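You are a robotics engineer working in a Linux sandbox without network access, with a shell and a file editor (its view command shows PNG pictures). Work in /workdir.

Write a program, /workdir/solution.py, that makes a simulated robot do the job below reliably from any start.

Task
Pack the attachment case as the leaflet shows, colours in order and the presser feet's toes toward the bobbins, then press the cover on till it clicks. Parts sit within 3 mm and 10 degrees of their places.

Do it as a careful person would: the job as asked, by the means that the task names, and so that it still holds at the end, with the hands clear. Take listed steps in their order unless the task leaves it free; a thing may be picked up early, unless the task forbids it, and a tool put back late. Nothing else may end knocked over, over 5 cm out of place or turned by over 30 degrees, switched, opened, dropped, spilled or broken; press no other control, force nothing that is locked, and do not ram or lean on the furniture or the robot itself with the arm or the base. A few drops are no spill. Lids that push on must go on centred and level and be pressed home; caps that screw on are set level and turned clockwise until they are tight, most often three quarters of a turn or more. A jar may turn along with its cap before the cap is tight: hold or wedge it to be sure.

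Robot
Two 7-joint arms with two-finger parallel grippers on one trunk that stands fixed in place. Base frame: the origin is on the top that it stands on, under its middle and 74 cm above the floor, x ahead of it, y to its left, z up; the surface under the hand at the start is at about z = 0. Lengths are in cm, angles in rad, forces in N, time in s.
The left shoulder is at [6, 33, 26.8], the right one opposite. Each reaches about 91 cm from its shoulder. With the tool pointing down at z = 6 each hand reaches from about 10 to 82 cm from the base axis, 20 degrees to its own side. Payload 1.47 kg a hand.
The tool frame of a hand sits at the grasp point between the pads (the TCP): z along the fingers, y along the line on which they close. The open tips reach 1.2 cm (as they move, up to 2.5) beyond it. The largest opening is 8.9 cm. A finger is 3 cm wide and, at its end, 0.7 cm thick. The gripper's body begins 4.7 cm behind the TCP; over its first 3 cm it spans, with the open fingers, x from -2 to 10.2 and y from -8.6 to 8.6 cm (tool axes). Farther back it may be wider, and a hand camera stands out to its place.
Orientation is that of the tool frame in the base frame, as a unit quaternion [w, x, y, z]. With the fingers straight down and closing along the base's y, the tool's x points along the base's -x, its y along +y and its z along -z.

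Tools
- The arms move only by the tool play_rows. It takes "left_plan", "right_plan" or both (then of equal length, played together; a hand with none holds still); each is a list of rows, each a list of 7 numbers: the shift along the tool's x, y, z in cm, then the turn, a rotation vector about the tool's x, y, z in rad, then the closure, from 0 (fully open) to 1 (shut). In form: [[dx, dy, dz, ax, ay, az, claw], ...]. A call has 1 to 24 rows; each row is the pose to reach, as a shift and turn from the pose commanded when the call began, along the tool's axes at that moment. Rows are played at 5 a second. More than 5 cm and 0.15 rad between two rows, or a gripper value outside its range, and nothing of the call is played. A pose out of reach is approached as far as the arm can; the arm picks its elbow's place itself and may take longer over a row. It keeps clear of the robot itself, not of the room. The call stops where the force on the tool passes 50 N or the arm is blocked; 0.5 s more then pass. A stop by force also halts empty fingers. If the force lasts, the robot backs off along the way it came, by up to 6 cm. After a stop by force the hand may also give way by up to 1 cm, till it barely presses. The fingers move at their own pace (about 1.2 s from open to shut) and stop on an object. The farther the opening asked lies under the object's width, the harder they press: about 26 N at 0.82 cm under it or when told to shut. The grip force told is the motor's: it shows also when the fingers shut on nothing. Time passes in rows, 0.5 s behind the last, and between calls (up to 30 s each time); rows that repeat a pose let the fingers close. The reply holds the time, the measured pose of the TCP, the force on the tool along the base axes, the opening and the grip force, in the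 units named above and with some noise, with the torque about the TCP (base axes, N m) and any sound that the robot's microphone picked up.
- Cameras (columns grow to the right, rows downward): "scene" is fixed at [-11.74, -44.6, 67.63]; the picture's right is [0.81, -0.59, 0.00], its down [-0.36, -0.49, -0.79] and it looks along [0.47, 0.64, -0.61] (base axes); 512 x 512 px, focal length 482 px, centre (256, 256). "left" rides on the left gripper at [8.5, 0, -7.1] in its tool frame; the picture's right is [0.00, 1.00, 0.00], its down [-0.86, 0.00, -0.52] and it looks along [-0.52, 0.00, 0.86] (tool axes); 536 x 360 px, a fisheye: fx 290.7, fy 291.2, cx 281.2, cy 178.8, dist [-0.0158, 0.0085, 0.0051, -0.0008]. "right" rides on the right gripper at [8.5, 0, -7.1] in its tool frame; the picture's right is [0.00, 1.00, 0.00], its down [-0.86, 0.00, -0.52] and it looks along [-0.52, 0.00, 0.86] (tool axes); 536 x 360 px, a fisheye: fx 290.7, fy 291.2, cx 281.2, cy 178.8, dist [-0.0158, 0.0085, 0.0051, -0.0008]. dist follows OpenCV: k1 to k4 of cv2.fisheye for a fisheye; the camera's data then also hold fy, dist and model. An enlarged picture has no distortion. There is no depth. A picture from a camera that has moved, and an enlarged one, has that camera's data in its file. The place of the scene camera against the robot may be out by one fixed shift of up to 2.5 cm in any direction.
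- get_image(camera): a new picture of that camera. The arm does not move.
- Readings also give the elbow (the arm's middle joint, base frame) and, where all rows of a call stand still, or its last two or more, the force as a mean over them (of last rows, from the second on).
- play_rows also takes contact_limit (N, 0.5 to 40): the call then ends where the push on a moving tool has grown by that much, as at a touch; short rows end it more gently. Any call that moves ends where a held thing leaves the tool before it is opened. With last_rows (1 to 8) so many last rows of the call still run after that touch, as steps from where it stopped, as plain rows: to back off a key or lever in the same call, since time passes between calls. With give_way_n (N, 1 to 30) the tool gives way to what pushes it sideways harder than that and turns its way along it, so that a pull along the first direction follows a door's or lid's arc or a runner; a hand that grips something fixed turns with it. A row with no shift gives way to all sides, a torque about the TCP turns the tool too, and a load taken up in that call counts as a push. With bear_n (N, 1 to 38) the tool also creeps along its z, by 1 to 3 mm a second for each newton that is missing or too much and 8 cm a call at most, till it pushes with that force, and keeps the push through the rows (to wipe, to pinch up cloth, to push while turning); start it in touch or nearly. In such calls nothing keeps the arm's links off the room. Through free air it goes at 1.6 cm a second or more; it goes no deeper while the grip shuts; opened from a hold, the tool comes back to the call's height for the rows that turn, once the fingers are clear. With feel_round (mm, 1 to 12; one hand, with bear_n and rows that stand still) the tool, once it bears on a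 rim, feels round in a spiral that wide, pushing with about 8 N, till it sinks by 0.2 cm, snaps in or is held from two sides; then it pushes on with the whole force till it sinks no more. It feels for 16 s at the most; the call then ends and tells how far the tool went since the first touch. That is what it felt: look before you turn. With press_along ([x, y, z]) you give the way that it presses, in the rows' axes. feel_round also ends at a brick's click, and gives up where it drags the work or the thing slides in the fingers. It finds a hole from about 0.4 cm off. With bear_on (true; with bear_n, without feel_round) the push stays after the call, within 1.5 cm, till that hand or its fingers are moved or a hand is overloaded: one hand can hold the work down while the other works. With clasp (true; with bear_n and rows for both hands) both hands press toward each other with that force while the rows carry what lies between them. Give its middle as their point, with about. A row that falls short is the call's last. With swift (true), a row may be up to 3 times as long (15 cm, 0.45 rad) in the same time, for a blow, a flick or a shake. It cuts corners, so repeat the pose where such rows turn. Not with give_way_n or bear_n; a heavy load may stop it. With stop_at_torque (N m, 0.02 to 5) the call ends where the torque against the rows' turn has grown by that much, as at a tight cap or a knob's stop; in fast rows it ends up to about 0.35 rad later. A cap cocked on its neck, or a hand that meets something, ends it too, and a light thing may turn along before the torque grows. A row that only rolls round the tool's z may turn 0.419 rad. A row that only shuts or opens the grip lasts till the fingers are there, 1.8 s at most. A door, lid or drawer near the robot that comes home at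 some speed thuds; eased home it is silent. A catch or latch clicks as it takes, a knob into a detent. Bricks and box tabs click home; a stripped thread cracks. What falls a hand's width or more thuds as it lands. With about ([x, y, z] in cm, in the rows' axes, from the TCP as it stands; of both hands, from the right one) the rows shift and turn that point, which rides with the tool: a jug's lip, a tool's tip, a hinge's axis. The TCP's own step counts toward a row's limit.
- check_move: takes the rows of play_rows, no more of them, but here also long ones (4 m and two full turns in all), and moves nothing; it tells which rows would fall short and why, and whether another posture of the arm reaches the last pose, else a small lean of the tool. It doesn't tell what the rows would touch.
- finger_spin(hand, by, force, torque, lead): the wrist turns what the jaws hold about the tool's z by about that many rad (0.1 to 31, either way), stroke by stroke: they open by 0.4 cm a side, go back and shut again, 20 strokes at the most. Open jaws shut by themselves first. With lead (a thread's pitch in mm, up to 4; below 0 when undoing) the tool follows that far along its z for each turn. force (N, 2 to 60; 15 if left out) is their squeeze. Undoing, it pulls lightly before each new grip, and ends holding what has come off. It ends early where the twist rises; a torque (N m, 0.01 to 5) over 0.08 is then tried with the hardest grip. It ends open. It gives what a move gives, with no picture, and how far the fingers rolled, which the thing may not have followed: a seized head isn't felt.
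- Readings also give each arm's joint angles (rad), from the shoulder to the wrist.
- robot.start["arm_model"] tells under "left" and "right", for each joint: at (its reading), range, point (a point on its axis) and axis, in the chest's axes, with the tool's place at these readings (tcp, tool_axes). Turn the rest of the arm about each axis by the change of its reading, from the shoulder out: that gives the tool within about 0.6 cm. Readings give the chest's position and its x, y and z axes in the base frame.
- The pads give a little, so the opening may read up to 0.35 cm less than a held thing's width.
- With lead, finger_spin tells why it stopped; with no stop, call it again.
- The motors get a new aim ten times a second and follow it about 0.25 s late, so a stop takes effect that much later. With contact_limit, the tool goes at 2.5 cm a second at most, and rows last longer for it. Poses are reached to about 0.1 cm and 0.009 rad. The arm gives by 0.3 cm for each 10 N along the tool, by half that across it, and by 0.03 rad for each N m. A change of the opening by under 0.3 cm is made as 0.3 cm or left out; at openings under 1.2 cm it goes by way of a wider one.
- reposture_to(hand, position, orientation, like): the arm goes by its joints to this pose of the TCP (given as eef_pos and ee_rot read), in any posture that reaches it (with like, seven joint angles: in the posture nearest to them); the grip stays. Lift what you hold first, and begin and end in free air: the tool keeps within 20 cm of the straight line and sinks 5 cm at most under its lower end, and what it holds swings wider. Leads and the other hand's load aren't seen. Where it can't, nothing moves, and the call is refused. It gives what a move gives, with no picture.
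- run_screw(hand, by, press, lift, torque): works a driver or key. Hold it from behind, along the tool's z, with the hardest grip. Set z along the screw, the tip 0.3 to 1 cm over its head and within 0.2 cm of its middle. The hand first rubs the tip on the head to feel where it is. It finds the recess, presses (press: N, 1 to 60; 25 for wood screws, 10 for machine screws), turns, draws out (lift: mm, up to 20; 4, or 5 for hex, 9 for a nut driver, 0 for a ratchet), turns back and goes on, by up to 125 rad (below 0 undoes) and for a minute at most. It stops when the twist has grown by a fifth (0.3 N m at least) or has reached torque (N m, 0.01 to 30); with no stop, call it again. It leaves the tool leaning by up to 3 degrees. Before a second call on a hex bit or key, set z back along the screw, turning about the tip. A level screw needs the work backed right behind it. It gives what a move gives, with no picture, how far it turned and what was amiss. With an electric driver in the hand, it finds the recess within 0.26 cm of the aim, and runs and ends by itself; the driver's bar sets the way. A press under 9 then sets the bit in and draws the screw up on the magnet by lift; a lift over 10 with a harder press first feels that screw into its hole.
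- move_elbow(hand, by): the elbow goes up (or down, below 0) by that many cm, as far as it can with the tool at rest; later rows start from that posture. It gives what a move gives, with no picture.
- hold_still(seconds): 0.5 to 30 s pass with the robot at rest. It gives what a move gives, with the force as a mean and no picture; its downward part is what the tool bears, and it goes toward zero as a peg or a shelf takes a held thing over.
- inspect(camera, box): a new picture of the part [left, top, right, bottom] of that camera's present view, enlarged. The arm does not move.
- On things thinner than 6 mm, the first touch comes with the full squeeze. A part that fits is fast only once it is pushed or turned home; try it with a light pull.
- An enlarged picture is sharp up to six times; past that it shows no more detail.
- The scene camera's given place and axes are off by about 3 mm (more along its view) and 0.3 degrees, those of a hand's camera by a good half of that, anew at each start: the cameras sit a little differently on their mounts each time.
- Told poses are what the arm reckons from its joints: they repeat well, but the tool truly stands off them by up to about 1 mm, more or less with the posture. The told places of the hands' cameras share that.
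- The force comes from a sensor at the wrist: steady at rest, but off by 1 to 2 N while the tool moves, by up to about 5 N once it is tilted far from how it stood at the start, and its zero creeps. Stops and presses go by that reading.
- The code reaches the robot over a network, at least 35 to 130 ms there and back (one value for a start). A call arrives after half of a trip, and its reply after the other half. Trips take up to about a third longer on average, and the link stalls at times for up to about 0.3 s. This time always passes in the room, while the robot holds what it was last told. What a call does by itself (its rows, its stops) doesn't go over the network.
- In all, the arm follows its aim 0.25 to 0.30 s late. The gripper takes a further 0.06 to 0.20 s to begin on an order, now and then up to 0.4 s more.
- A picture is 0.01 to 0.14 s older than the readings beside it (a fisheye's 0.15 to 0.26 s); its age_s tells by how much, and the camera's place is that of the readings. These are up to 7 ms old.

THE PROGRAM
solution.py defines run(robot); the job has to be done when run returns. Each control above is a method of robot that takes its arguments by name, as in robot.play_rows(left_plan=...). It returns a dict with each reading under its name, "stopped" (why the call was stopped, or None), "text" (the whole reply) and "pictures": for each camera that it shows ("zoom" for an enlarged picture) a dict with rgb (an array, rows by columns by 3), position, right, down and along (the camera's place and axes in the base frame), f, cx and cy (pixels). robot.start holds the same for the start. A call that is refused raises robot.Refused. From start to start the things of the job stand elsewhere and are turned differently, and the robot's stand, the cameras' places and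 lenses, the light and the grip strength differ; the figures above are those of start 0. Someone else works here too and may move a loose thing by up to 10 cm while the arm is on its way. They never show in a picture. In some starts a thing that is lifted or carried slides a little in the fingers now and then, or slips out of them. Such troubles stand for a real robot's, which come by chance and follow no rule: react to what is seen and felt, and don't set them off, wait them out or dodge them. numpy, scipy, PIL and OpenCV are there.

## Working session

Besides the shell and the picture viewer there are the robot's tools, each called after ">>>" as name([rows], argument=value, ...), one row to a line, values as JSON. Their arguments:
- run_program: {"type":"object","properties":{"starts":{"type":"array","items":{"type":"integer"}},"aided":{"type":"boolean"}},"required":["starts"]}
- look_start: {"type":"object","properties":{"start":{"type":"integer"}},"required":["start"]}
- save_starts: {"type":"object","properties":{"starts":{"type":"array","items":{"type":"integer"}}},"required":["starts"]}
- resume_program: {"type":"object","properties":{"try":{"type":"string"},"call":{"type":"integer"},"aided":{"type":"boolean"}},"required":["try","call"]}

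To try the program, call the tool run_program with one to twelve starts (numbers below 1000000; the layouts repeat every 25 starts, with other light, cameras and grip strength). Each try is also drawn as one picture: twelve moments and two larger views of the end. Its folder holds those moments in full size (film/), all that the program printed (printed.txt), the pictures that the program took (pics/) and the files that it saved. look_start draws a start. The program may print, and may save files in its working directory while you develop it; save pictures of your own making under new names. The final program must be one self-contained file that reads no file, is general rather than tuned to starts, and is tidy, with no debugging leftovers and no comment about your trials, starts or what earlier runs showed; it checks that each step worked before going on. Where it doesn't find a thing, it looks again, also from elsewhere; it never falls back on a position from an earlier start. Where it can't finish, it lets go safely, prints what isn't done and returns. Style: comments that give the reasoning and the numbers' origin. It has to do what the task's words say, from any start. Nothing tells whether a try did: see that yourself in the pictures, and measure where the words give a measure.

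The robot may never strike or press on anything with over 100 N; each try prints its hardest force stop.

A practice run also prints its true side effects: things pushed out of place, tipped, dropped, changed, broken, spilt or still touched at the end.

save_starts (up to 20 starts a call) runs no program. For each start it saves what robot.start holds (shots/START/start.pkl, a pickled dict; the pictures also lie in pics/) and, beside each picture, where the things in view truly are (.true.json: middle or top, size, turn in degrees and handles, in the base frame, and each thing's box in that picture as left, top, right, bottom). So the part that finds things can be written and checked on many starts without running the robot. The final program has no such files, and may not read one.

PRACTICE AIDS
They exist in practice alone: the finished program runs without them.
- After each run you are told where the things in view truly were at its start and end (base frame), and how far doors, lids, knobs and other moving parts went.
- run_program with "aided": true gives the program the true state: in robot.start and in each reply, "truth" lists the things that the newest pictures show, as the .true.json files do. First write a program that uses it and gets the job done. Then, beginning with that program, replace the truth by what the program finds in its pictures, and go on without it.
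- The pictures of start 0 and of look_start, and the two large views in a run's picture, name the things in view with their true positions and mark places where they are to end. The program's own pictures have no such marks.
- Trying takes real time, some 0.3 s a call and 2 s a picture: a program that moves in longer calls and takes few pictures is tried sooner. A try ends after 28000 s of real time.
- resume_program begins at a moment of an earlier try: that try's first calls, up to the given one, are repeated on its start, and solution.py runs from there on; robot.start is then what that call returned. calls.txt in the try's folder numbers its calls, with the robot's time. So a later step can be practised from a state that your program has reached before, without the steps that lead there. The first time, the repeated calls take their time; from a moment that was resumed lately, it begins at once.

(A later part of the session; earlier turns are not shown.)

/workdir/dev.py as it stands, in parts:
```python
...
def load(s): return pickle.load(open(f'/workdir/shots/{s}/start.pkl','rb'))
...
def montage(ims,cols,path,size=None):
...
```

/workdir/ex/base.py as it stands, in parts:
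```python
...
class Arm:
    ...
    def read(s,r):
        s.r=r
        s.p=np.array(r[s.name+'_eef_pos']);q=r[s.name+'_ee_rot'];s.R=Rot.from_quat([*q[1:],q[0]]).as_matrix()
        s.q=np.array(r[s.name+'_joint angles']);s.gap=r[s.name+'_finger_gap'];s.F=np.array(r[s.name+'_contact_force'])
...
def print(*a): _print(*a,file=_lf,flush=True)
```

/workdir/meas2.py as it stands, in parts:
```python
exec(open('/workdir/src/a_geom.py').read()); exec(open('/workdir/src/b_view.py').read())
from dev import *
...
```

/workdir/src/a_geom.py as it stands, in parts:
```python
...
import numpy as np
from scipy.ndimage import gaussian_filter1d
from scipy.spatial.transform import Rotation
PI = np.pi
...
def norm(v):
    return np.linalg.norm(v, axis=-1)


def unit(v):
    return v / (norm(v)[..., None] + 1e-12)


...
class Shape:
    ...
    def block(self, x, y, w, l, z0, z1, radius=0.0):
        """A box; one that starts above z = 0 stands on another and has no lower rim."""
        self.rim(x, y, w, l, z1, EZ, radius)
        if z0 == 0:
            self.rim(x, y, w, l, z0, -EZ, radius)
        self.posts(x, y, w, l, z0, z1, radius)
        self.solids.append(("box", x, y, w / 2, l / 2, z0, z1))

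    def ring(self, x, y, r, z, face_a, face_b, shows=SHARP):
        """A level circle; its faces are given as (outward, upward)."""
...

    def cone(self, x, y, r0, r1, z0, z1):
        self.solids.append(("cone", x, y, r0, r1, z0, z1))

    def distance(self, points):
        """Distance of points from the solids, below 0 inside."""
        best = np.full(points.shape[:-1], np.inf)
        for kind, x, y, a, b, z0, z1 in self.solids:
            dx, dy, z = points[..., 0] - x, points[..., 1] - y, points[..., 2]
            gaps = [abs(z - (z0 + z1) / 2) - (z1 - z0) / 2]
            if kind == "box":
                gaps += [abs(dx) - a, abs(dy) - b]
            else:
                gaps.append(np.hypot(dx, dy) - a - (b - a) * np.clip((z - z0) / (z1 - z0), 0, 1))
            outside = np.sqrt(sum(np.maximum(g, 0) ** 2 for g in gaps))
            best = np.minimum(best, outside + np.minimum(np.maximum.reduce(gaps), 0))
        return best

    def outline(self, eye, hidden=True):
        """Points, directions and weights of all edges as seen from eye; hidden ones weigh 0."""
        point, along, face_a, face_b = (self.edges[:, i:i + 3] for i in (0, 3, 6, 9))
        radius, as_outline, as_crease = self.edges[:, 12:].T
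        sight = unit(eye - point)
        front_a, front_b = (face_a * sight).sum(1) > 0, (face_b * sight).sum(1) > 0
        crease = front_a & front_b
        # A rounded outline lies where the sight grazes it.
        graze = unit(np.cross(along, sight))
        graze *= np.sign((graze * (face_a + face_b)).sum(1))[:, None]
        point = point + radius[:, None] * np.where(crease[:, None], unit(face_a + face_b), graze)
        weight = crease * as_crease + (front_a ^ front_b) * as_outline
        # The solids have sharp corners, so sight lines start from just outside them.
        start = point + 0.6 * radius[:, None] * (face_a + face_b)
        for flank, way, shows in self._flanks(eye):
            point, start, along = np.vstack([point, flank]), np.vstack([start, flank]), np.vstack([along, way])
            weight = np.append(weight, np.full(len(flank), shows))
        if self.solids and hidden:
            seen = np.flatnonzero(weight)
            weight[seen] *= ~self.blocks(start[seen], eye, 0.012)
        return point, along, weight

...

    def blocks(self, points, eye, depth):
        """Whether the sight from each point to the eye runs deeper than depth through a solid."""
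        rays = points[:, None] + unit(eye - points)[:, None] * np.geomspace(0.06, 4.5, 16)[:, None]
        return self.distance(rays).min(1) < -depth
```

```bash
cd /workdir; grep -v "^left go" runs/011_start0/log.txt | cut -c1-900; python -c "
from dev import *
o=pickle.load(open('runs/011_start0/z.pkl','rb'))
print([p['tag'] for p in o])
montage([np.clip(p['rgb']*1.3,0,255).astype(np.uint8) for p in o],4,'v/a.png')
"
```

```text
gap 1.61 18.8 [-0.7 -0.2  1.1]
[-0.1  0.3 -1. ]
STOP stopped in row 10 (left hand): the force on the tool changed by as much as was asked; the commanded pose now lies on the row's line, as far along as the tool got
0 0.3 z 1.23 [0.17 0.   9.22] [-1.6  0.3 -0.1] [0.04, 0.01, -0.01] 1.61
STOP stopped in row 12 (left hand): the force on the tool changed by as much as was asked; the commanded pose now lies on the row's line, as far along as the tool got
0 0.15 z 1.21 [ 0.17 -0.01  9.2 ] [-0.9  0.1  0.1] [-0.01, -0.09, 0.0] 1.61
STOP stopped in row 11 (left hand): the force on the tool changed by as much as was asked; the commanded pose now lies on the row's line, as far along as the tool got
0 0.08 z 1.19 [ 0.14 -0.02  9.18] [-0.4  0.1  0.1] [0.02, -0.09, 0.0] 1.61
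STOP stopped in row 11 (left hand): the force on the tool changed by as much as was asked; the commanded pose now lies on the row's line, as far along as the tool got
1 0.3 z 1.34 [0.04 0.19 9.33] [ 0.9 -1.3 -1.2] [-0.08, -0.07, 0.0] 1.61
STOP stopped in row 12 (left hand): the force on the tool changed by as much as was asked; the commanded pose now lies on the row's line, as far along as the tool got
1 0.15 z 1.19 [0.03 0.13 9.18] [ 0.4 -0.8  0. ] [0.01, -0.08, 0.01] 1.61
STOP stopped in row 11 (left hand): the force on the tool changed by as much as was asked; the commanded pose now lies on the row's line, as far along as the tool got
1 0.08 z 1.22 [0.07 0.08 9.21] [0.2 0.4 0.2] [0.15, -0.02, 0.0] 1.61
STOP stopped in row 10 (left hand): the force on the tool changed by as much as was asked; the commanded pose now lies on the row's line, as far along as the tool got
0 -0.15 z 1.4 [-0.13  0.01  9.39] [ 0.5  0.4 -1.3] [0.0, -0.15, -0.08] 1.61
STOP stopped in row 9 (left hand): the force on the tool changed by as much as was asked; the commanded pose now lies on the row's line, as far along as the tool got
1 -0.15 z 1.55 [ 0.01 -0.12  9.54] [-0.3  0.2 -1.1] [-0.02, -0.05, 0.01] 1.61
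STOP stopped in row 10 (left hand): the force on the tool changed by as much as was asked; the commanded pose now lies on the row's line, as far along as the tool got
0 0 z 1.26 [-0.07 -0.04  9.25] [0.  0.2 0.1] [-0.12, -0.04, 0.01] 1.61
STOP stopped in row 5 (left hand): the force on the tool changed by as much as was asked; the commanded pose now lies on the row's line, as far along as the tool got
8 z 1.18 [-0.3  0.5  0.7] time: 70.4
left_eef_pos: [35.92, 23.41, 9.17]
left_ee_rot: [0.001, 0.708, -0.707, 0.003]
left_contact_force: [-0.3, 0.5, 0.7]
left_ft_torque: [-0.07, -0.05, -0.01]
left_finger_gap: 1.61
left_grip_force: 18.9
left_joint angles: [0.403, -0.284, -0.103, 2.775, -0.042, 0.646, -1.23]
left_elbow: [3.19, 34.81, 56.41]
right_eef_pos: [41.22, -21.03, 25.91]
right_ee_rot: [0.0, 0.0, 1.0, 0.0]
right_contact_force: [-0.1, -0.1, 0.1]
right_ft_torque: [0.03, -0.01, 0.0]
right_finger_gap: 8.87
right_grip_force: 0.1
right_joint angles: [1.377, -0.588, -0.866, 2.279, -0.454, 1.299, -2.409]
right_elbow: [7.32, -46.9, 53.09]
left joints allow a turn about the tool's z of: [2.618, -5.061]
chest position: [-0.01, -0.0, 26.81]
chest axes: [[1.0, 0.0, 0.0], [0.0, 1.0, 0.0], [0.0, 0.0, 1.0]]
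stopped in row 5 (left hand): the force on the tool changed by as much as was asked; the commanded pose now lies on the r
['stopped', 'text', 'time', 'left_eef_pos', 'left_ee_rot', 'left_contact_force', 'left_ft_torque', 'left_finger_gap', 'left_grip_force', 'left_joint angles', 'left_elbow', 'right_eef_pos', 'right_ee_rot', 'right_contact_force', 'right_ft_torque', 'right_finger_gap', 'right_grip_force', 'right_joint angles', 'right_elbow', "left joints allow a turn about the tool's z of", 'chest position', 'chest axes', 'stopped in row 5 (left hand)', 'truth', 'pictures']
STOP stopped in row 8 (left hand): the force on the tool changed by as much as was asked; the commanded pose now lies on the row's line, as far along as the tool got
15 z 1.18 [-0.5  0.2  0.5] time: 72.6
left_eef_pos: [35.92, 23.42, 9.17]
left_ee_rot: [0.001, 0.708, -0.707, 0.003]
left_contact_force: [-0.5, 0.2, 0.5]
left_ft_torque: [-0.05, -0.07, 0.01]
left_finger_gap: 1.61
left_grip_force: 18.5
left_joint angles: [0.403, -0.284, -0.103, 2.775, -0.042, 0.646, -1.23]
left_elbow: [3.19, 34.81, 56.41]
right_eef_pos: [41.22, -21.04, 25.91]
right_ee_rot: [0.0, 0.0, 1.0, 0.0]
right_contact_force: [-0.1, 0.0, 0.1]
right_ft_torque: [0.0, -0.01, 0.0]
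right_finger_gap: 8.87
right_grip_force: 0.1
right_joint angles: [1.377, -0.588, -0.866, 2.279, -0.454, 1.299, -2.409]
right_elbow: [7.32, -46.9, 53.09]
left joints allow a turn about the tool's z of: [2.618, -5.061]
chest position: [-0.01, -0.0, 26.81]
chest axes: [[1.0, 0.0, 0.0], [0.0, 1.0, 0.0], [0.0, 0.0, 1.0]]
stopped in row 8 (left hand): the force on the tool changed by as much as was asked; the commanded pose now lies on the row'
['stopped', 'text', 'time', 'left_eef_pos', 'left_ee_rot', 'left_contact_force', 'left_ft_torque', 'left_finger_gap', 'left_grip_force', 'left_joint angles', 'left_elbow', 'right_eef_pos', 'right_ee_rot', 'right_contact_force', 'right_ft_torque', 'right_finger_gap', 'right_grip_force', 'right_joint angles', 'right_elbow', "left joints allow a turn about the tool's z of", 'chest position', 'chest axes', 'stopped in row 8 (left hand)', 'truth', 'pictures']
STOP stopped in row 11 (left hand): the force on the tool changed by as much as was asked; the commanded pose now lies on the row's line, as far along as the tool got
22 z 1.17 [-0.7  0.1  1.6] time: 75.4
left_eef_pos: [35.9, 23.43, 9.16]
left_ee_rot: [0.0, 0.708, -0.707, 0.002]
left_contact_force: [-0.7, 0.1, 1.6]
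left_ft_torque: [-0.02, 0.02, 0.0]
left_finger_gap: 1.61
left_grip_force: 18.7
left_joint angles: [0.403, -0.284, -0.101, 2.775, -0.042, 0.646, -1.23]
left_elbow: [3.19, 34.81, 56.41]
right_eef_pos: [41.22, -21.04, 25.91]
right_ee_rot: [0.0, 0.0, 1.0, 0.0]
right_contact_force: [0.0, 0.0, 0.2]
right_ft_torque: [0.01, -0.01, 0.0]
right_finger_gap: 8.87
right_grip_force: 0.1
right_joint angles: [1.377, -0.588, -0.866, 2.279, -0.454, 1.299, -2.409]
right_elbow: [7.32, -46.9, 53.09]
left joints allow a turn about the tool's z of: [2.618, -5.061]
chest position: [-0.01, -0.0, 26.81]
chest axes: [[1.0, 0.0, 0.0], [0.0, 1.0, 0.0], [0.0, 0.0, 1.0]]
stopped in row 11 (left hand): the force on the tool changed by as much as was asked; the commanded pose now lies on the row's li
['stopped', 'text', 'time', 'left_eef_pos', 'left_ee_rot', 'left_contact_force', 'left_ft_torque', 'left_finger_gap', 'left_grip_force', 'left_joint angles', 'left_elbow', 'right_eef_pos', 'right_ee_rot', 'right_contact_force', 'right_ft_torque', 'right_finger_gap', 'right_grip_force', 'right_joint angles', 'right_elbow', "left joints allow a turn about the tool's z of", 'chest position', 'chest axes', 'stopped in row 11 (left hand)', 'truth', 'pictures']
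STOP stopped in row 14 (left hand): the force on the tool changed by as much as was asked; the commanded pose now lies on the row's line, as far along as the tool got
30 z 0.85 [-1.3 -0.1 -1.6] time: 78.8
left_eef_pos: [35.84, 23.43, 8.84]
left_ee_rot: [0.001, 0.708, -0.706, 0.001]
left_contact_force: [-1.3, -0.1, -1.6]
left_ft_torque: [-0.01, -0.02, -0.03]
left_finger_gap: 1.61
left_grip_force: 18.1
left_joint angles: [0.403, -0.276, -0.101, 2.779, -0.042, 0.637, -1.229]
left_elbow: [3.51, 34.6, 56.39]
right_eef_pos: [41.23, -21.04, 25.91]
right_ee_rot: [0.0, 0.0, 1.0, 0.0]
right_contact_force: [0.0, 0.0, 0.2]
right_ft_torque: [0.0, -0.01, 0.0]
right_finger_gap: 8.87
right_grip_force: 0.2
right_joint angles: [1.377, -0.588, -0.866, 2.279, -0.454, 1.299, -2.409]
right_elbow: [7.32, -46.9, 53.09]
left joints allow a turn about the tool's z of: [2.618, -5.061]
chest position: [-0.01, -0.0, 26.81]
chest axes: [[1.0, 0.0, 0.0], [0.0, 1.0, 0.0], [0.0, 0.0, 1.0]]
heard: snap
stopped in row 14 (left hand): the force on the tool changed by as much as was asked; the commanded pose now l
['stopped', 'text', 'time', 'left_eef_pos', 'left_ee_rot', 'left_contact_force', 'left_ft_torque', 'left_finger_gap', 'left_grip_force', 'left_joint angles', 'left_elbow', 'right_eef_pos', 'right_ee_rot', 'right_contact_force', 'right_ft_torque', 'right_finger_gap', 'right_grip_force', 'right_joint angles', 'right_elbow', "left joints allow a turn about the tool's z of", 'chest position', 'chest axes', 'heard', 'stopped in row 14 (left hand)', 'truth', 'pictures']
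STOP stopped in row 17 (left hand): the force on the tool changed by as much as was asked; the commanded pose now lies on the row's line, as far along as the tool got
38 z 0.65 [-3.4  0.7  1.3] time: 82.9
left_eef_pos: [35.82, 23.39, 8.64]
left_ee_rot: [0.001, 0.708, -0.706, 0.001]
left_contact_force: [-3.4, 0.7, 1.3]
left_ft_torque: [0.14, -0.02, 0.01]
left_finger_gap: 1.61
left_grip_force: 18.6
left_joint angles: [0.403, -0.269, -0.099, 2.78, -0.042, 0.63, -1.227]
left_elbow: [3.68, 34.61, 56.4]
right_eef_pos: [41.22, -21.04, 25.91]
right_ee_rot: [0.0, 0.0, 1.0, 0.0]
right_contact_force: [0.0, 0.0, 0.2]
right_ft_torque: [0.01, -0.01, 0.0]
right_finger_gap: 8.87
right_grip_force: 0.1
right_joint angles: [1.377, -0.588, -0.866, 2.279, -0.454, 1.299, -2.409]
right_elbow: [7.32, -46.9, 53.09]
left joints allow a turn about the tool's z of: [2.618, -5.061]
chest position: [-0.01, -0.0, 26.81]
chest axes: [[1.0, 0.0, 0.0], [0.0, 1.0, 0.0], [0.0, 0.0, 1.0]]
stopped in row 17 (left hand): the force on the tool changed by as much as was asked; the commanded pose now lies on the row's 
['stopped', 'text', 'time', 'left_eef_pos', 'left_ee_rot', 'left_contact_force', 'left_ft_torque', 'left_finger_gap', 'left_grip_force', 'left_joint angles', 'left_elbow', 'right_eef_pos', 'right_ee_rot', 'right_contact_force', 'right_ft_torque', 'right_finger_gap', 'right_grip_force', 'right_joint angles', 'right_elbow', "left joints allow a turn about the tool's z of", 'chest position', 'chest axes', 'stopped in row 17 (left hand)', 'truth', 'pictures']
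['cover pre', 'cover grip', 'fish', 'cover high', 'cover wide', 'fish', 'cover low', 'cover wide', 'cover touch', 'cover pressed', 'cover pressed', 'cover after']
```

View /workdir/v/a.png

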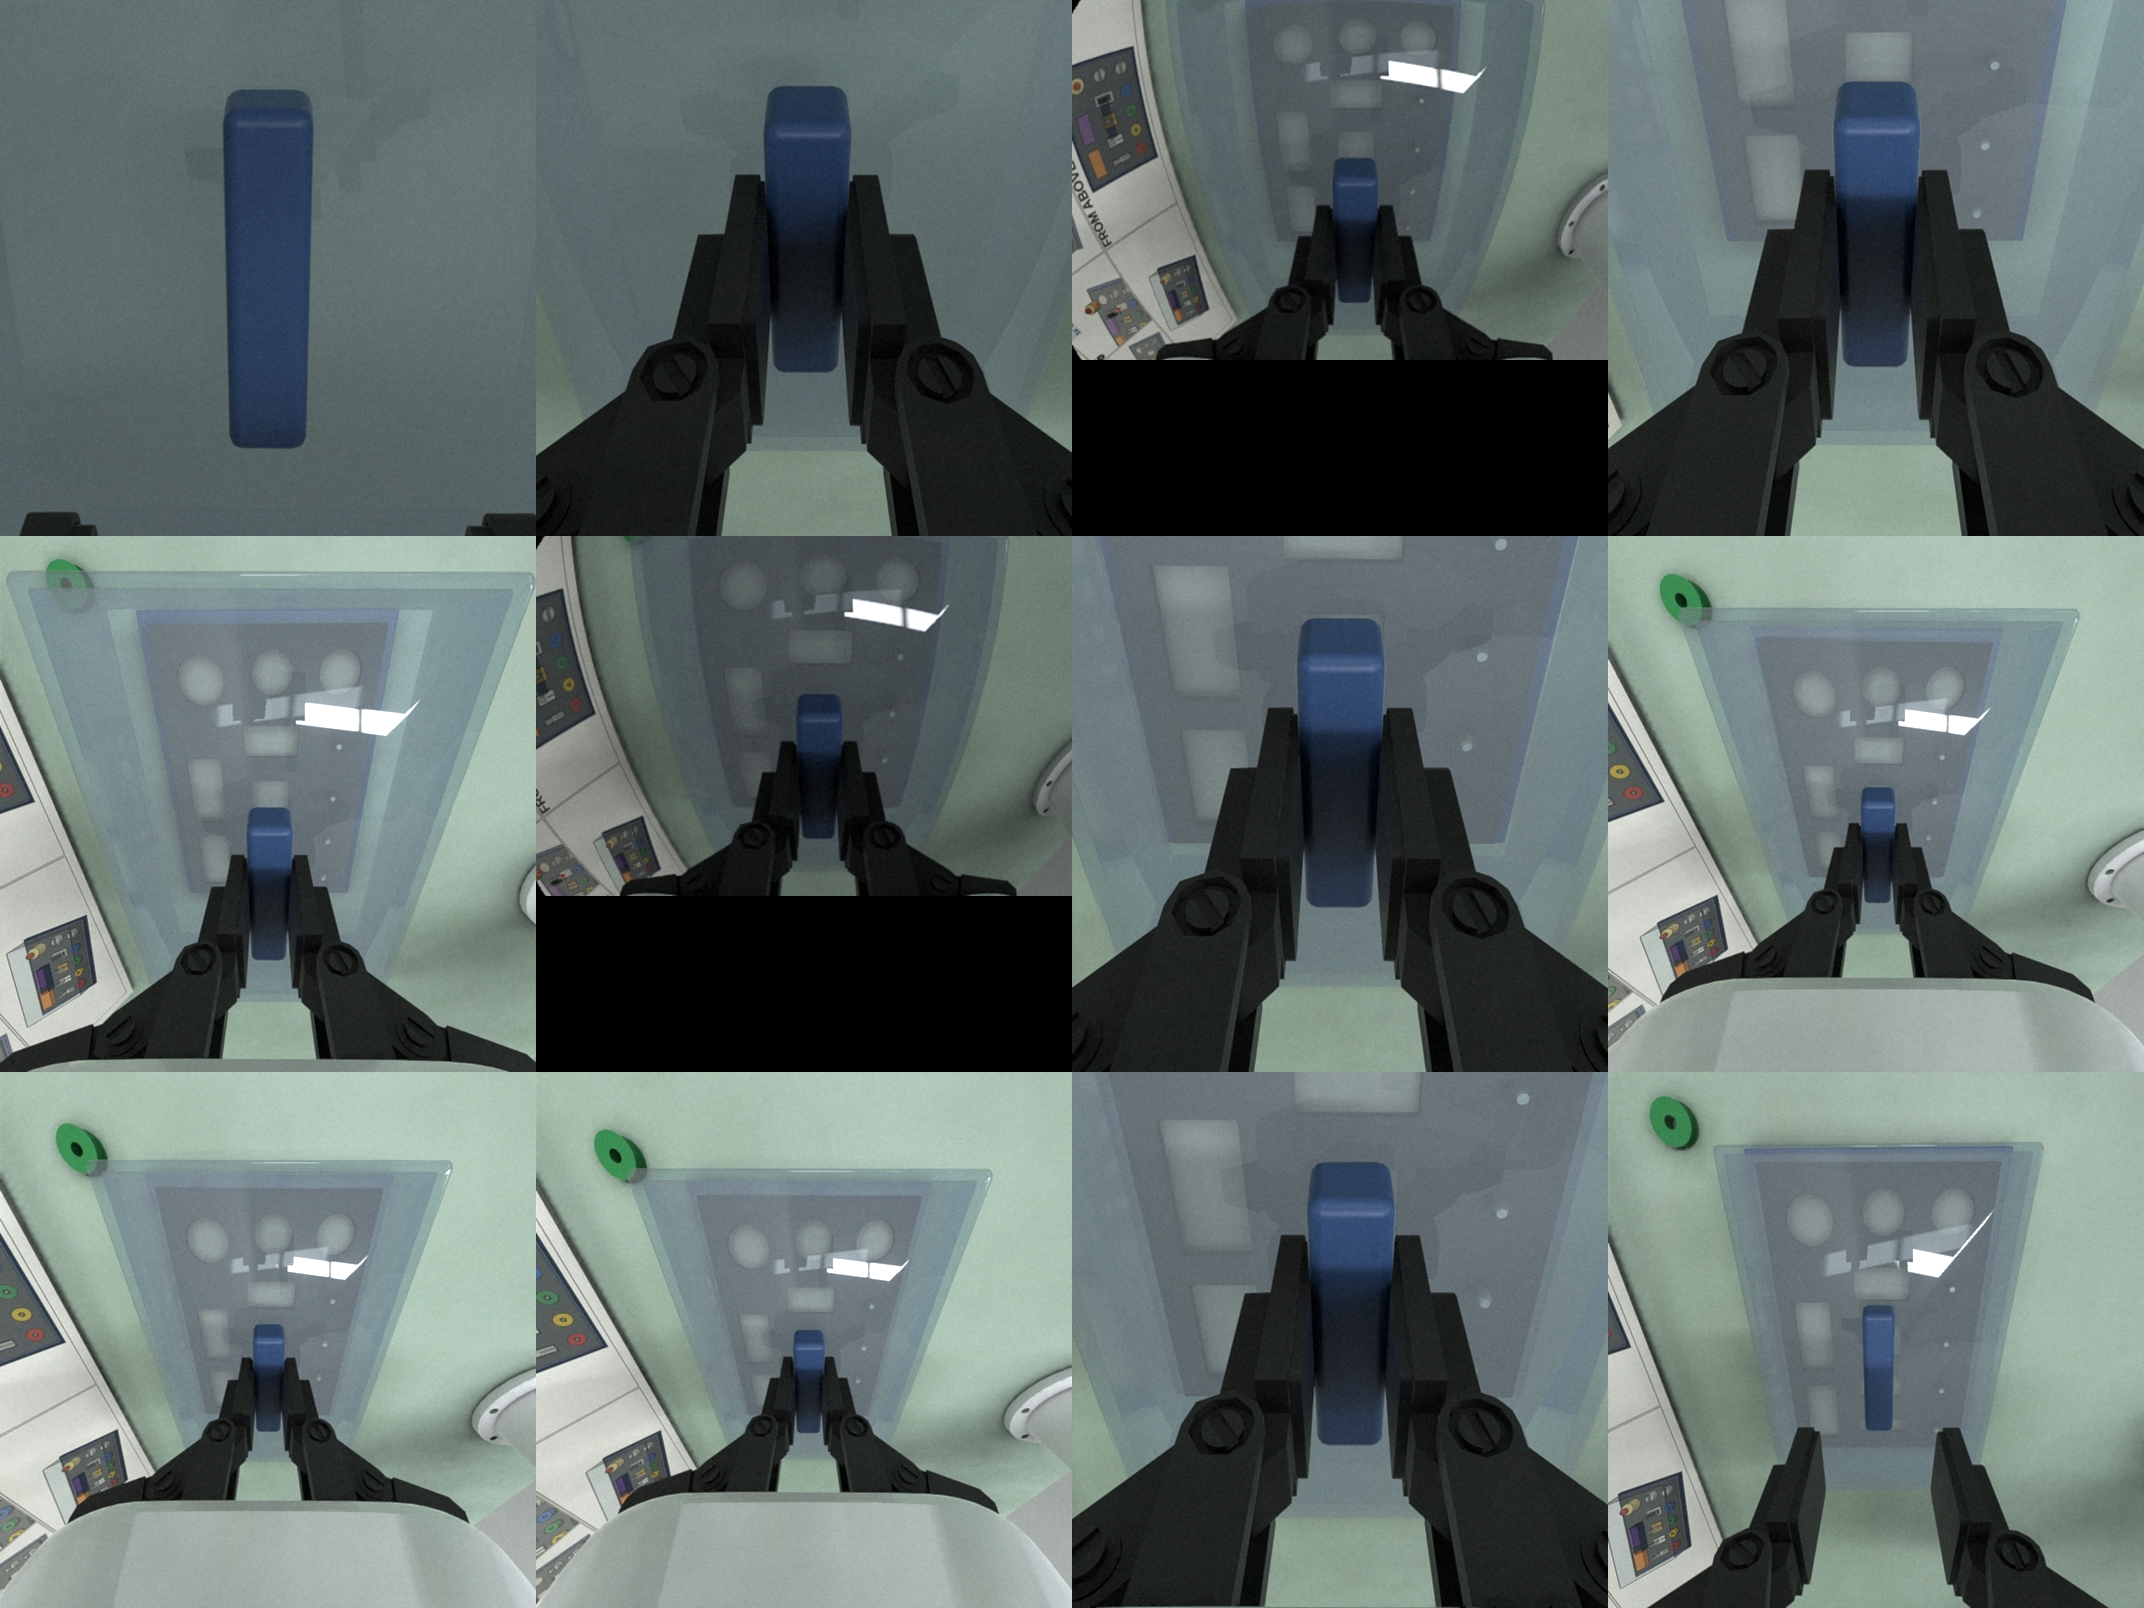

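```bash
cd /workdir; python -c "
from dev import *
s=load(0)
for h in('left','right'):
    m=s['arm_model'][h]
    for k in m: print(h,k,np.round(np.array(m[k]),2).tolist())
print([k for k in s]); print({k:(v if k!='rgb' else v.shape) for k,v in s['pictures']['left'].items()})
for i in range(25):
    s=load(i); print(i,s['left_eef_pos'],s['right_eef_pos'],s['left_ee_rot'],s['left_joint angles'][6],s['right_joint angles'][6],s['left_elbow'],s['chest position'])
"
```

```text
left at [0.65, -0.42, -0.3, 2.26, -0.13, 1.29, -2.73]
left range [[-3.05, 3.05], [-2.02, 2.06], [-3.05, 3.05], [-0.05, 3.16], [-3.05, 3.05], [-1.66, 3.11], [-3.05, 3.05]]
left point [[6.0, 33.0, 0.0], [6.0, 33.0, 0.0], [-3.6, 40.28, 26.71], [0.98, 38.74, 28.78], [33.47, 25.58, 26.7], [33.47, 25.58, 26.7], [40.44, 22.53, 17.01]]
left axis [[0.0, 0.0, -1.0], [0.6, 0.8, 0.0], [0.33, -0.25, -0.91], [0.37, 0.92, -0.12], [-0.88, 0.39, 0.28], [0.4, 0.92, 0.0], [-0.0, 0.0, 1.0]]Traceback (most recent call last):
    return bound(*args, **kwds)
numpy._core._exceptions._UFuncOutputCastingError: Cannot cast ufunc 'multiply' output from dtype('float64') to dtype('bool') with casting rule 'same_kind'

During handling of the above exception, another exception occurred:

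Traceback (most recent call last):
  File "<string>", line 6, in <module>
    for k in m: print(h,k,np.round(np.array(m[k]),2).tolist())
                          ~~~~~~~~^^^^^^^^^^^^^^^^^^
numpy._core._exceptions._UFuncOutputCastingError: Cannot cast ufunc 'multiply' output from dtype('float64') to dtype('bool') with casting rule 'same_kind'
```

View /workdir/runs/011_start0/film.png

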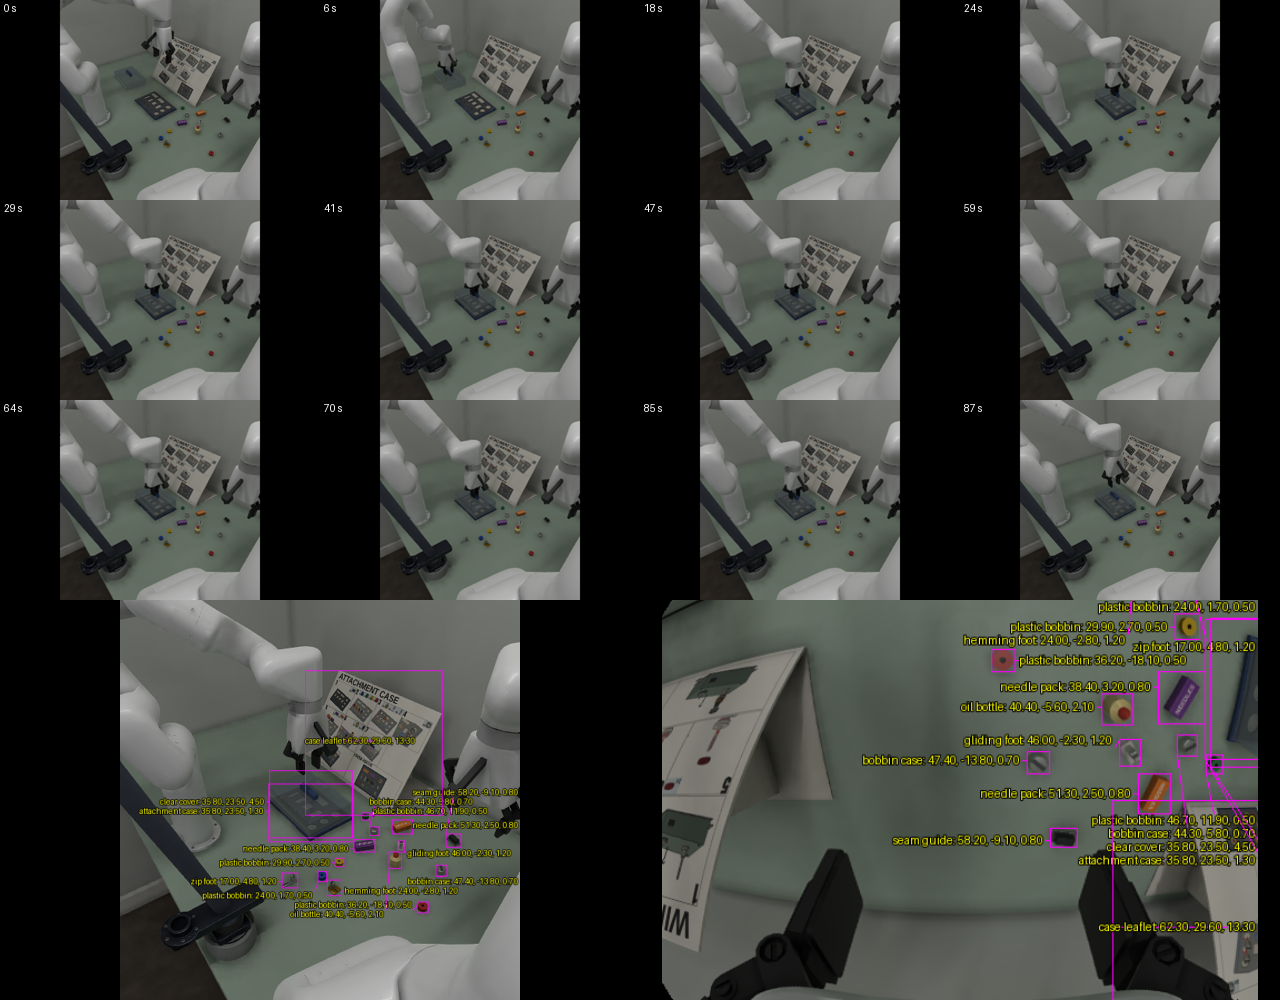

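```bash
cd /workdir; python -c "
from dev import *
s=load(0)
m=s['arm_model']['left']
for k in m: print(k,str(m[k])[:150])
print([k for k in s]); print({k:(v if k!='rgb' else v.shape) for k,v in s['pictures']['left'].items()})
for i in range(25):
    s=load(i); print(i,s['left_eef_pos'],s['right_eef_pos'],s['left_ee_rot'],s['left_joint angles'][6],s['right_joint angles'][6],s['left_elbow'],s['chest position'])
"; cat ex/e4.py; grep -n "short" -m5 runs/008_start0/log.txt runs/008_start0/printed.txt | cut -c1-500
```

```text
at [0.64926, -0.42377, -0.29653, 2.26003, -0.12531, 1.29032, -2.729]
range [[-3.05433, 3.05433], [-2.02458, 2.05949], [-3.05433, 3.05433], [-0.05236, 3.15905], [-3.05433, 3.05433], [-1.65806, 3.10669], [-3.05433, 3.05433]]
point [[6.0, 33.0, 0.0], [6.0, 33.0, 0.0], [-3.6, 40.28, 26.71], [0.98, 38.74, 28.78], [33.47, 25.58, 26.7], [33.47, 25.58, 26.7], [40.44, 22.53, 17.01]]
axis [[0.0, 0.0, -1.0], [0.6046, 0.7966, 0.0], [0.3275, -0.2486, -0.9116], [0.366, 0.9228, -0.1201], [-0.8805, 0.3852, 0.2763], [0.4008, 0.9162, 0.0001], [
slides [False, False, False, False, False, False, False]
tcp [40.44, 22.53, 2.03]
tool_axes [[-1.0, -0.0002, -0.0005], [-0.0002, 1.0, -0.0001], [0.0005, -0.0001, -1.0]]
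['stopped', 'text', 'time', 'left_eef_pos', 'left_ee_rot', 'left_contact_force', 'left_ft_torque', 'left_finger_gap', 'left_grip_force', 'left_joint angles', 'left_elbow', 'right_eef_pos', 'right_ee_rot', 'right_contact_force', 'right_ft_torque', 'right_finger_gap', 'right_grip_force', 'right_joint angles', 'right_elbow', 'chest position', 'chest axes', 'pictures', 'arm_model']
{'position': array([31.89, 22.47, 35.92]), 'right': array([-1.2e-03,  1.0e+00, -9.0e-04]), 'down': array([0.8562, 0.0015, 0.5166]), 'along': array([ 5.166e-01, -1.000e-04, -8.562e-01]), 'f': 290.7, 'cx': 281.2, 'cy': 178.8, 'fy': 291.2, 'dist': array([-0.0158,  0.0085,  0.0051, -0.0008]), 'model': 'fisheye', 'age_s': 0.188, 'rgb': (360, 536, 3)}
0 [40.44, 22.52, 28.81] [41.22, -21.04, 25.91] [0.0, 0.0, 1.0, 0.0] -2.73 -2.409 [0.99, 38.72, 55.62] [-0.01, -0.0, 26.81]
1 [39.83, 23.61, 26.94] [45.81, -6.72, 25.64] [0.0, 0.0, 1.0, -0.001] -2.442 -2.557 [5.12, 48.5, 52.2] [0.0, 0.01, 26.8]
2 [42.87, 17.36, 30.84] [44.3, -13.31, 28.94] [0.0, 0.0, 1.0, 0.0] -2.679 -2.601 [4.5, 36.0, 56.39] [0.0, 0.01, 26.8]
3 [45.68, -7.23, 24.6] [18.59, -71.01, 25.27] [-0.001, 0.002, 1.0, 0.0] -2.332 1.895 [16.3, 23.51, 53.1] [0.0, -0.02, 26.81]
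4 [36.6, 14.02, 34.78] [39.43, -24.09, 30.59] [0.0, 0.0, 1.0, 0.0] -2.419 -2.416 [3.91, 41.1, 55.4] [0.0, 0.01, 26.81]
5 [43.42, 16.06, 26.53] [36.74, -13.65, 31.75] [0.0, 0.0, 1.0, 0.0] -2.667 -2.405 [5.59, 34.99, 56.49] [-0.0, 0.01, 26.81]
6 [46.24, -1.61, 28.77] [41.54, -48.8, 24.7] [0.0, 0.0, 1.0, 0.0] -2.405 2.482 [14.39, 26.8, 54.71] [-0.0, 0.02, 26.8]
7 [37.72, 26.85, 33.71] [37.63, -10.76, 34.66] [0.0, 0.0, 1.0, 0.0] -2.342 -2.436 [6.1, 53.41, 48.5] [0.02, -0.01, 26.79]
8 [45.82, 6.63, 25.06] [39.89, -23.55, 28.08] [0.0, 0.0, 1.0, 0.0] -2.555 -2.402 [10.7, 29.9, 56.03] [-0.01, 0.01, 26.8]
9 [52.92, -1.1, 25.37] [40.97, -49.22, 27.32] [0.0, 0.0, 1.0, 0.0] -2.424 2.484 [20.01, 26.09, 52.1] [-0.01, -0.0, 26.8]
10 [41.34, 32.27, 29.24] [38.27, -8.45, 33.22] [0.0, 0.0, 1.0, 0.0] -2.66 -2.463 [2.08, 48.71, 51.8] [0.01, -0.01, 26.8]
11 [40.65, 22.23, 27.7] [37.29, -11.85, 32.6] [0.0, 0.0, 1.0, 0.001] -2.449 -2.485 [5.88, 46.89, 53.09] [-0.01, -0.01, 26.8]
12 [46.26, -0.69, 28.99] [41.59, -45.48, 32.47] [0.0, 0.001, 1.0, 0.0] -2.419 2.567 [14.1, 27.41, 54.92] [0.02, 0.01, 26.81]
13 [47.62, 27.98, 24.02] [37.77, -10.19, 30.59] [-0.001, -0.001, 1.0, 0.002] -2.679 -2.447 [8.6, 43.79, 54.38] [0.01, 0.01, 26.8]
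14 [34.24, 18.97, 34.84] [38.01, -9.48, 33.52] [0.0, 0.0, 1.0, 0.0] -2.442 -2.456 [0.91, 44.8, 53.6] [-0.0, -0.0, 26.8]
15 [46.26, 23.2, 24.21] [35.29, -17.03, 34.73] [0.001, 0.0, 1.0, 0.0] -2.574 -2.407 [9.0, 43.3, 54.59] [-0.01, 0.0, 26.81]
16 [37.44, 11.45, 34.11] [40.88, -21.74, 26.01] [0.0, 0.001, 1.0, 0.0] -2.417 -2.407 [4.89, 38.89, 55.89] [-0.02, 0.01, 26.79]
17 [46.29, 25.51, 27.41] [36.83, -13.24, 33.16] [0.0, 0.0, 1.0, 0.0] -2.623 -2.414 [7.9, 43.99, 54.41] [-0.0, -0.0, 26.8]
18 [40.71, 22.04, 29.43] [36.09, -15.21, 33.32] [0.0, 0.0, 1.0, 0.0] -2.724 -2.424 [1.32, 38.51, 55.7] [0.01, 0.02, 26.81]
19 [36.79, 28.14, 31.04] [38.96, -4.03, 29.12] [0.0, 0.0, 1.0, 0.0] -2.33 -2.429 [5.2, 55.0, 46.78] [0.0, -0.01, 26.8]
20 [35.28, 17.08, 34.35] [37.36, -11.74, 34.15] [-0.001, -0.001, 1.0, -0.001] -2.414 -2.414 [2.5, 44.02, 54.3] [0.0, 0.01, 26.83]
21 [38.47, -7.35, 32.02] [36.95, -49.98, 34.87] [0.0, 0.0, 1.0, 0.0] -2.238 2.44 [11.99, 26.09, 55.1] [-0.01, 0.0, 26.79]
22 [44.02, 21.9, 26.31] [38.28, -8.52, 33.63] [-0.001, 0.001, 1.0, -0.002] -2.534 -2.464 [7.62, 43.89, 54.4] [0.02, 0.0, 26.81]
23 [45.62, -7.65, 25.71] [36.75, -54.17, 30.95] [0.0, 0.001, 1.0, 0.0] -2.321 2.435 [16.38, 23.41, 52.99] [-0.03, 0.02, 26.8]
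24 [46.23, -2.95, 25.77] [37.97, -40.39, 30.73] [0.0, 0.0, 1.0, 0.0] -2.393 2.656 [14.89, 25.79, 54.31] [-0.0, 0.0, 26.79]
def run(robot):
  try:
    L=PArm(robot,'left')
    L.go([33,-8,14],0.3,claw=.75)
    def seq(name,steps,n=2):
        print(name); p0,R0=L.p,L.R; acc=np.zeros(6)
        for d in steps:
            acc+=d; L.rows([[*d,.75]]*n)
            print(np.round(acc[:3],2),np.round(acc[3:]*1000).astype(int),'| err',np.round(R0.T@(L.p-p0)-acc[:3],2),np.round(1000*(Rot.from_matrix(R0.T@L.R).as_rotvec()-acc[3:])).astype(int),L.q)
    e=np.eye(6)
    seq('x',[e[0]*.02]*14+[-e[0]*.02]*14)
    seq('z',[e[2]*.15]*10+[-e[2]*1.5,e[2]*1.5,-e[2]*1.5,e[2]*1.5,e[2]*0,e[2]*0])
    seq('rz',[e[5]*.002]*10+[-e[5]*.002]*10)
    for claw in(.3,.5,.6,.75,.9):
        L.go([30,-9,3.2],0.3,claw=claw,hold=5,quiet=True)
        r=L.rows([[0,0,.1*k,0,0,0,claw] for k in range(1,20)],contact_limit=2)
        print(claw,L.gap,L.p,L.F,r['time'])
        L.go([30,-9,4],0.3,quiet=True)
  finally: save()
```

```bash
cd /workdir; python - <<'E'
s=open('src/a_geom.py').read()
s=s.replace("from scipy.ndimage import gaussian_filter1d","from scipy.ndimage import gaussian_filter1d, maximum_filter1d\nfrom scipy.optimize import least_squares")
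s=s.replace('''    def cone(self, x, y, r0, r1, z0, z1):
        self.solids.append(("cone", x, y, r0, r1, z0, z1))
''','''    def cone(self, x, y, r0, r1, z0, z1):
        self.solids.append(("cone", x, y, r0, r1, z0, z1))

    def box(self, x, y, w, l, z0, z1):
        self.solids.append(("box", x, y, w / 2, l / 2, z0, z1))

    def lathe(self, *profile):
        """A turned body from (radius, height, weights of that ring), bottom to top."""
        pairs = list(zip(profile, profile[1:]))
        faces = [(0, -1)] + [(b[1] - a[1], a[0] - b[0]) for a, b in pairs] + [(0, 1)]
        for i, (r, z, shows) in enumerate(profile):
            self.ring(0, 0, r, z, faces[i], faces[i + 1], shows)
        for a, b in pairs:
            self.cone(0, 0, a[0], b[0], a[1], b[1])

    def corners(self):
        """For each solid, points whose convex hull it is."""
        square = np.array([(-1, -1), (-1, 1), (1, 1), (1, -1)])
        circle = np.array([(np.cos(a), np.sin(a)) for a in np.arange(16) * PI / 8])
        for kind, x, y, a, b, z0, z1 in self.solids:
            ends = (square * (a, b),) * 2 if kind == "box" else (circle * a, circle * b)
            yield np.vstack([np.c_[end + (x, y), np.full(len(end), z)] for end, z in zip(ends, (z0, z1))])

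    def skin(self, step):
        """Points about step apart on the solids' surfaces."""
        points = []
        for kind, x, y, a, b, z0, z1 in self.solids:
            spread = [np.linspace(-1, 1, int(size / step) + 2) for size in (2 * a, 2 * b, z1 - z0)]
            if kind == "box":
                grid = np.stack(np.meshgrid(*spread), -1).reshape(-1, 3)
                grid = grid[abs(grid).max(1) > 0.999] * (a, b, 1)
            else:
                angle, t = (v.ravel() for v in np.meshgrid(np.arange(0, 2 * PI, step / max(a, b)), spread[2]))
                r = a + (b - a) * (t + 1) / 2
                grid = np.c_[r * np.cos(angle), r * np.sin(angle), t]
            points.append(grid * (1, 1, (z1 - z0) / 2) + (x, y, (z0 + z1) / 2))
        return np.vstack(points)
''')
s=s.replace('''        self.solids.append(("box", x, y, w / 2, l / 2, z0, z1))

    def ring''','''        self.box(x, y, w, l, z0, z1)

    def ring''')
s=s.replace('''    def blocks(self, points, eye, depth):
        """Whether the sight from each point to the eye runs deeper than depth through a solid."""
        rays = points[:, None] + unit(eye - points)[:, None] * np.geomspace(0.06, 4.5, 16)[:, None]
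        return self.distance(rays).min(1) < -depth
''','''    def blocks(self, points, eye, depth):
        """Whether the sight from each point to the eye runs deeper than depth through a solid."""
        sight = unit(eye - points)
        far = np.maximum(norm(eye - points) - norm(eye) - self.radius, 0)
        steps = far[:, None] + self.radius * np.r_[0.02, 0.045, np.linspace(0.08, 2, 20)]
        steps = np.minimum(steps, norm(eye - points)[:, None])
        return self.distance(points[:, None] + sight[:, None] * steps[..., None]).min(1) < -depth
''')
open('src/a_geom.py','w').write(s)
E
sed -n 1,400p src/a_geom.py | sed -n 55,260p
```

```text
def wrap(angle):
    return (angle + PI) % (2 * PI) - PI


def norm(v):
    return np.linalg.norm(v, axis=-1)


def unit(v):
    return v / (norm(v)[..., None] + 1e-12)


# ----------------------------------------------------------------------------
# Shapes: sampled edges for the camera, simple solids for hiding and clearance
# ----------------------------------------------------------------------------

# Weights of an edge as an outline and as a crease. A rounded crease is only a soft
# band with a wandering highlight; an inner corner can never be an outline.
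SHARP, SOFT, OUTLINE, INNER = (1, 1), (1, 0.15), (1, 0), (0, 1)


class Shape:
    """A thing's edges and solids in its own frame (origin under its middle).

    Each edge sample holds its point, its direction, the normals of the two
    faces that meet there, the radius it is rounded with, and two weights:
    for when it shows as an outline (one face in view) and as a crease (both).
    """

    def __init__(self, step):
        self.step = step
        self.edges = np.zeros((0, 15))
        self.solids = []

    def _add(self, point, along, face_a, face_b, radius, shows):
        n = len(point)
        columns = [np.broadcast_to(v, (n, 3)) for v in (point, along, face_a, face_b)]
        self.edges = np.vstack([self.edges, np.hstack(columns + [np.tile([radius, *shows], (n, 1))])])

    def line(self, a, b, face_a, face_b, radius=0.0, shows=SOFT):
        a, b = np.array(a, float), np.array(b, float)
        length = norm(b - a)
        # The ends are left out: corners are blunt and confuse the edge search.
        trim = min(radius + 0.4 * self.step, length / 2) / length
        t = np.linspace(trim, 1 - trim, max(2, round(length / self.step)))
        axis = a + t[:, None] * (b - a) - radius * (np.array(face_a) + face_b)
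        self._add(axis, (b - a) / length, face_a, face_b, radius, shows)

    def rim(self, x, y, w, l, z, face, radius=0.0, hole=False, shows=SOFT):
        """The four level edges of a rectangle whose level face looks along face."""
        for out, side, a, b in ((EX, EY, w, l), (EY, EX, l, w)):
            for sign in (-1, 1):
                middle = np.array([x, y, z]) + sign * out * a / 2
                wall = -sign * out if hole else sign * out
                self.line(middle - side * b / 2, middle + side * b / 2, wall, face, radius, shows)

    def posts(self, x, y, w, l, z0, z1, radius=0.0):
        for i in (-1, 1):
            for j in (-1, 1):
                corner = (x + i * w / 2, y + j * l / 2)
                self.line((*corner, z0), (*corner, z1), i * EX, j * EY, radius)

    def block(self, x, y, w, l, z0, z1, radius=0.0):
        """A box; one that starts above z = 0 stands on another and has no lower rim."""
        self.rim(x, y, w, l, z1, EZ, radius)
        if z0 == 0:
            self.rim(x, y, w, l, z0, -EZ, radius)
        self.posts(x, y, w, l, z0, z1, radius)
        self.box(x, y, w, l, z0, z1)

    def ring(self, x, y, r, z, face_a, face_b, shows=SHARP):
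        """A level circle; its faces are given as (outward, upward)."""
        n = max(10, round(2 * PI * r / self.step))
        angle = np.arange(n) * 2 * PI / n
        out = np.stack([np.cos(angle), np.sin(angle), 0 * angle], 1)
        faces = [unit(out * f[0] + EZ * f[1]) for f in (face_a, face_b)]
        self._add(out * r + (x, y, z), np.cross(EZ, out), *faces, 0.0, shows)

    def cone(self, x, y, r0, r1, z0, z1):
        self.solids.append(("cone", x, y, r0, r1, z0, z1))

    def box(self, x, y, w, l, z0, z1):
        self.solids.append(("box", x, y, w / 2, l / 2, z0, z1))

    def lathe(self, *profile):
        """A turned body from (radius, height, weights of that ring), bottom to top."""
        pairs = list(zip(profile, profile[1:]))
        faces = [(0, -1)] + [(b[1] - a[1], a[0] - b[0]) for a, b in pairs] + [(0, 1)]
        for i, (r, z, shows) in enumerate(profile):
            self.ring(0, 0, r, z, faces[i], faces[i + 1], shows)
        for a, b in pairs:
            self.cone(0, 0, a[0], b[0], a[1], b[1])

    def corners(self):
        """For each solid, points whose convex hull it is."""
        square = np.array([(-1, -1), (-1, 1), (1, 1), (1, -1)])
        circle = np.array([(np.cos(a), np.sin(a)) for a in np.arange(16) * PI / 8])
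        for kind, x, y, a, b, z0, z1 in self.solids:
            ends = (square * (a, b),) * 2 if kind == "box" else (circle * a, circle * b)
            yield np.vstack([np.c_[end + (x, y), np.full(len(end), z)] for end, z in zip(ends, (z0, z1))])

    def skin(self, step):
        """Points about step apart on the solids' surfaces."""
        points = []
        for kind, x, y, a, b, z0, z1 in self.solids:
            spread = [np.linspace(-1, 1, int(size / step) + 2) for size in (2 * a, 2 * b, z1 - z0)]
            if kind == "box":
                grid = np.stack(np.meshgrid(*spread), -1).reshape(-1, 3)
                grid = grid[abs(grid).max(1) > 0.999] * (a, b, 1)
            else:
                angle, t = (v.ravel() for v in np.meshgrid(np.arange(0, 2 * PI, step / max(a, b)), spread[2]))
                r = a + (b - a) * (t + 1) / 2
                grid = np.c_[r * np.cos(angle), r * np.sin(angle), t]
            points.append(grid * (1, 1, (z1 - z0) / 2) + (x, y, (z0 + z1) / 2))
        return np.vstack(points)

    def distance(self, points):
        """Distance of points from the solids, below 0 inside."""
        best = np.full(points.shape[:-1], np.inf)
        for kind, x, y, a, b, z0, z1 in self.solids:
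            dx, dy, z = points[..., 0] - x, points[..., 1] - y, points[..., 2]
            gaps = [abs(z - (z0 + z1) / 2) - (z1 - z0) / 2]
            if kind == "box":
                gaps += [abs(dx) - a, abs(dy) - b]
            else:
                gaps.append(np.hypot(dx, dy) - a - (b - a) * np.clip((z - z0) / (z1 - z0), 0, 1))
            outside = np.sqrt(sum(np.maximum(g, 0) ** 2 for g in gaps))
            best = np.minimum(best, outside + np.minimum(np.maximum.reduce(gaps), 0))
        return best

    def outline(self, eye, hidden=True):
        """Points, directions and weights of all edges as seen from eye; hidden ones weigh 0."""
        point, along, face_a, face_b = (self.edges[:, i:i + 3] for i in (0, 3, 6, 9))
        radius, as_outline, as_crease = self.edges[:, 12:].T
        sight = unit(eye - point)
        front_a, front_b = (face_a * sight).sum(1) > 0, (face_b * sight).sum(1) > 0
        crease = front_a & front_b
        # A rounded outline lies where the sight grazes it.
        graze = unit(np.cross(along, sight))
        graze *= np.sign((graze * (face_a + face_b)).sum(1))[:, None]
        point = point + radius[:, None] * np.where(crease[:, None], unit(face_a + face_b), graze)
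        weight = crease * as_crease + (front_a ^ front_b) * as_outline
        # The solids have sharp corners, so sight lines start from just outside them.
        start = point + 0.6 * radius[:, None] * (face_a + face_b)
        for flank, way, shows in self._flanks(eye):
            point, start, along = np.vstack([point, flank]), np.vstack([start, flank]), np.vstack([along, way])
            weight = np.append(weight, np.full(len(flank), shows))
        if self.solids and hidden:
            seen = np.flatnonzero(weight)
            weight[seen] *= ~self.blocks(start[seen], eye, 0.012)
        return point, along, weight

    def _flanks(self, eye):
        """The two straight outlines of each cone: where the sight is tangent to it."""
        for kind, x, y, r0, r1, z0, z1 in self.solids:
            if kind == "cone":
                t = np.linspace(0.1, 0.9, max(2, round((z1 - z0) / self.step)))[:, None]
                cosine = (r0 + (r1 - r0) * (eye[2] - z0) / (z1 - z0)) / (np.hypot(eye[0] - x, eye[1] - y) + 1e-9)
                for side in (-1, 1):
                    angle = np.arctan2(eye[1] - y, eye[0] - x) + side * np.arccos(np.clip(cosine, -1, 1))
                    out = np.array([np.cos(angle), np.sin(angle), 0])
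                    a, b = out * r0 + (x, y, z0), out * r1 + (x, y, z1)
                    yield a + t * (b - a), np.tile(unit(b - a), (len(t), 1)), float(abs(cosine) < 0.9)

    def blocks(self, points, eye, depth):
        """Whether the sight from each point to the eye runs deeper than depth through a solid."""
        sight = unit(eye - points)
        far = np.maximum(norm(eye - points) - norm(eye) - self.radius, 0)
        steps = far[:, None] + self.radius * np.r_[0.02, 0.045, np.linspace(0.08, 2, 20)]
        steps = np.minimum(steps, norm(eye - points)[:, None])
        return self.distance(points[:, None] + sight[:, None] * steps[..., None]).min(1) < -depth
```

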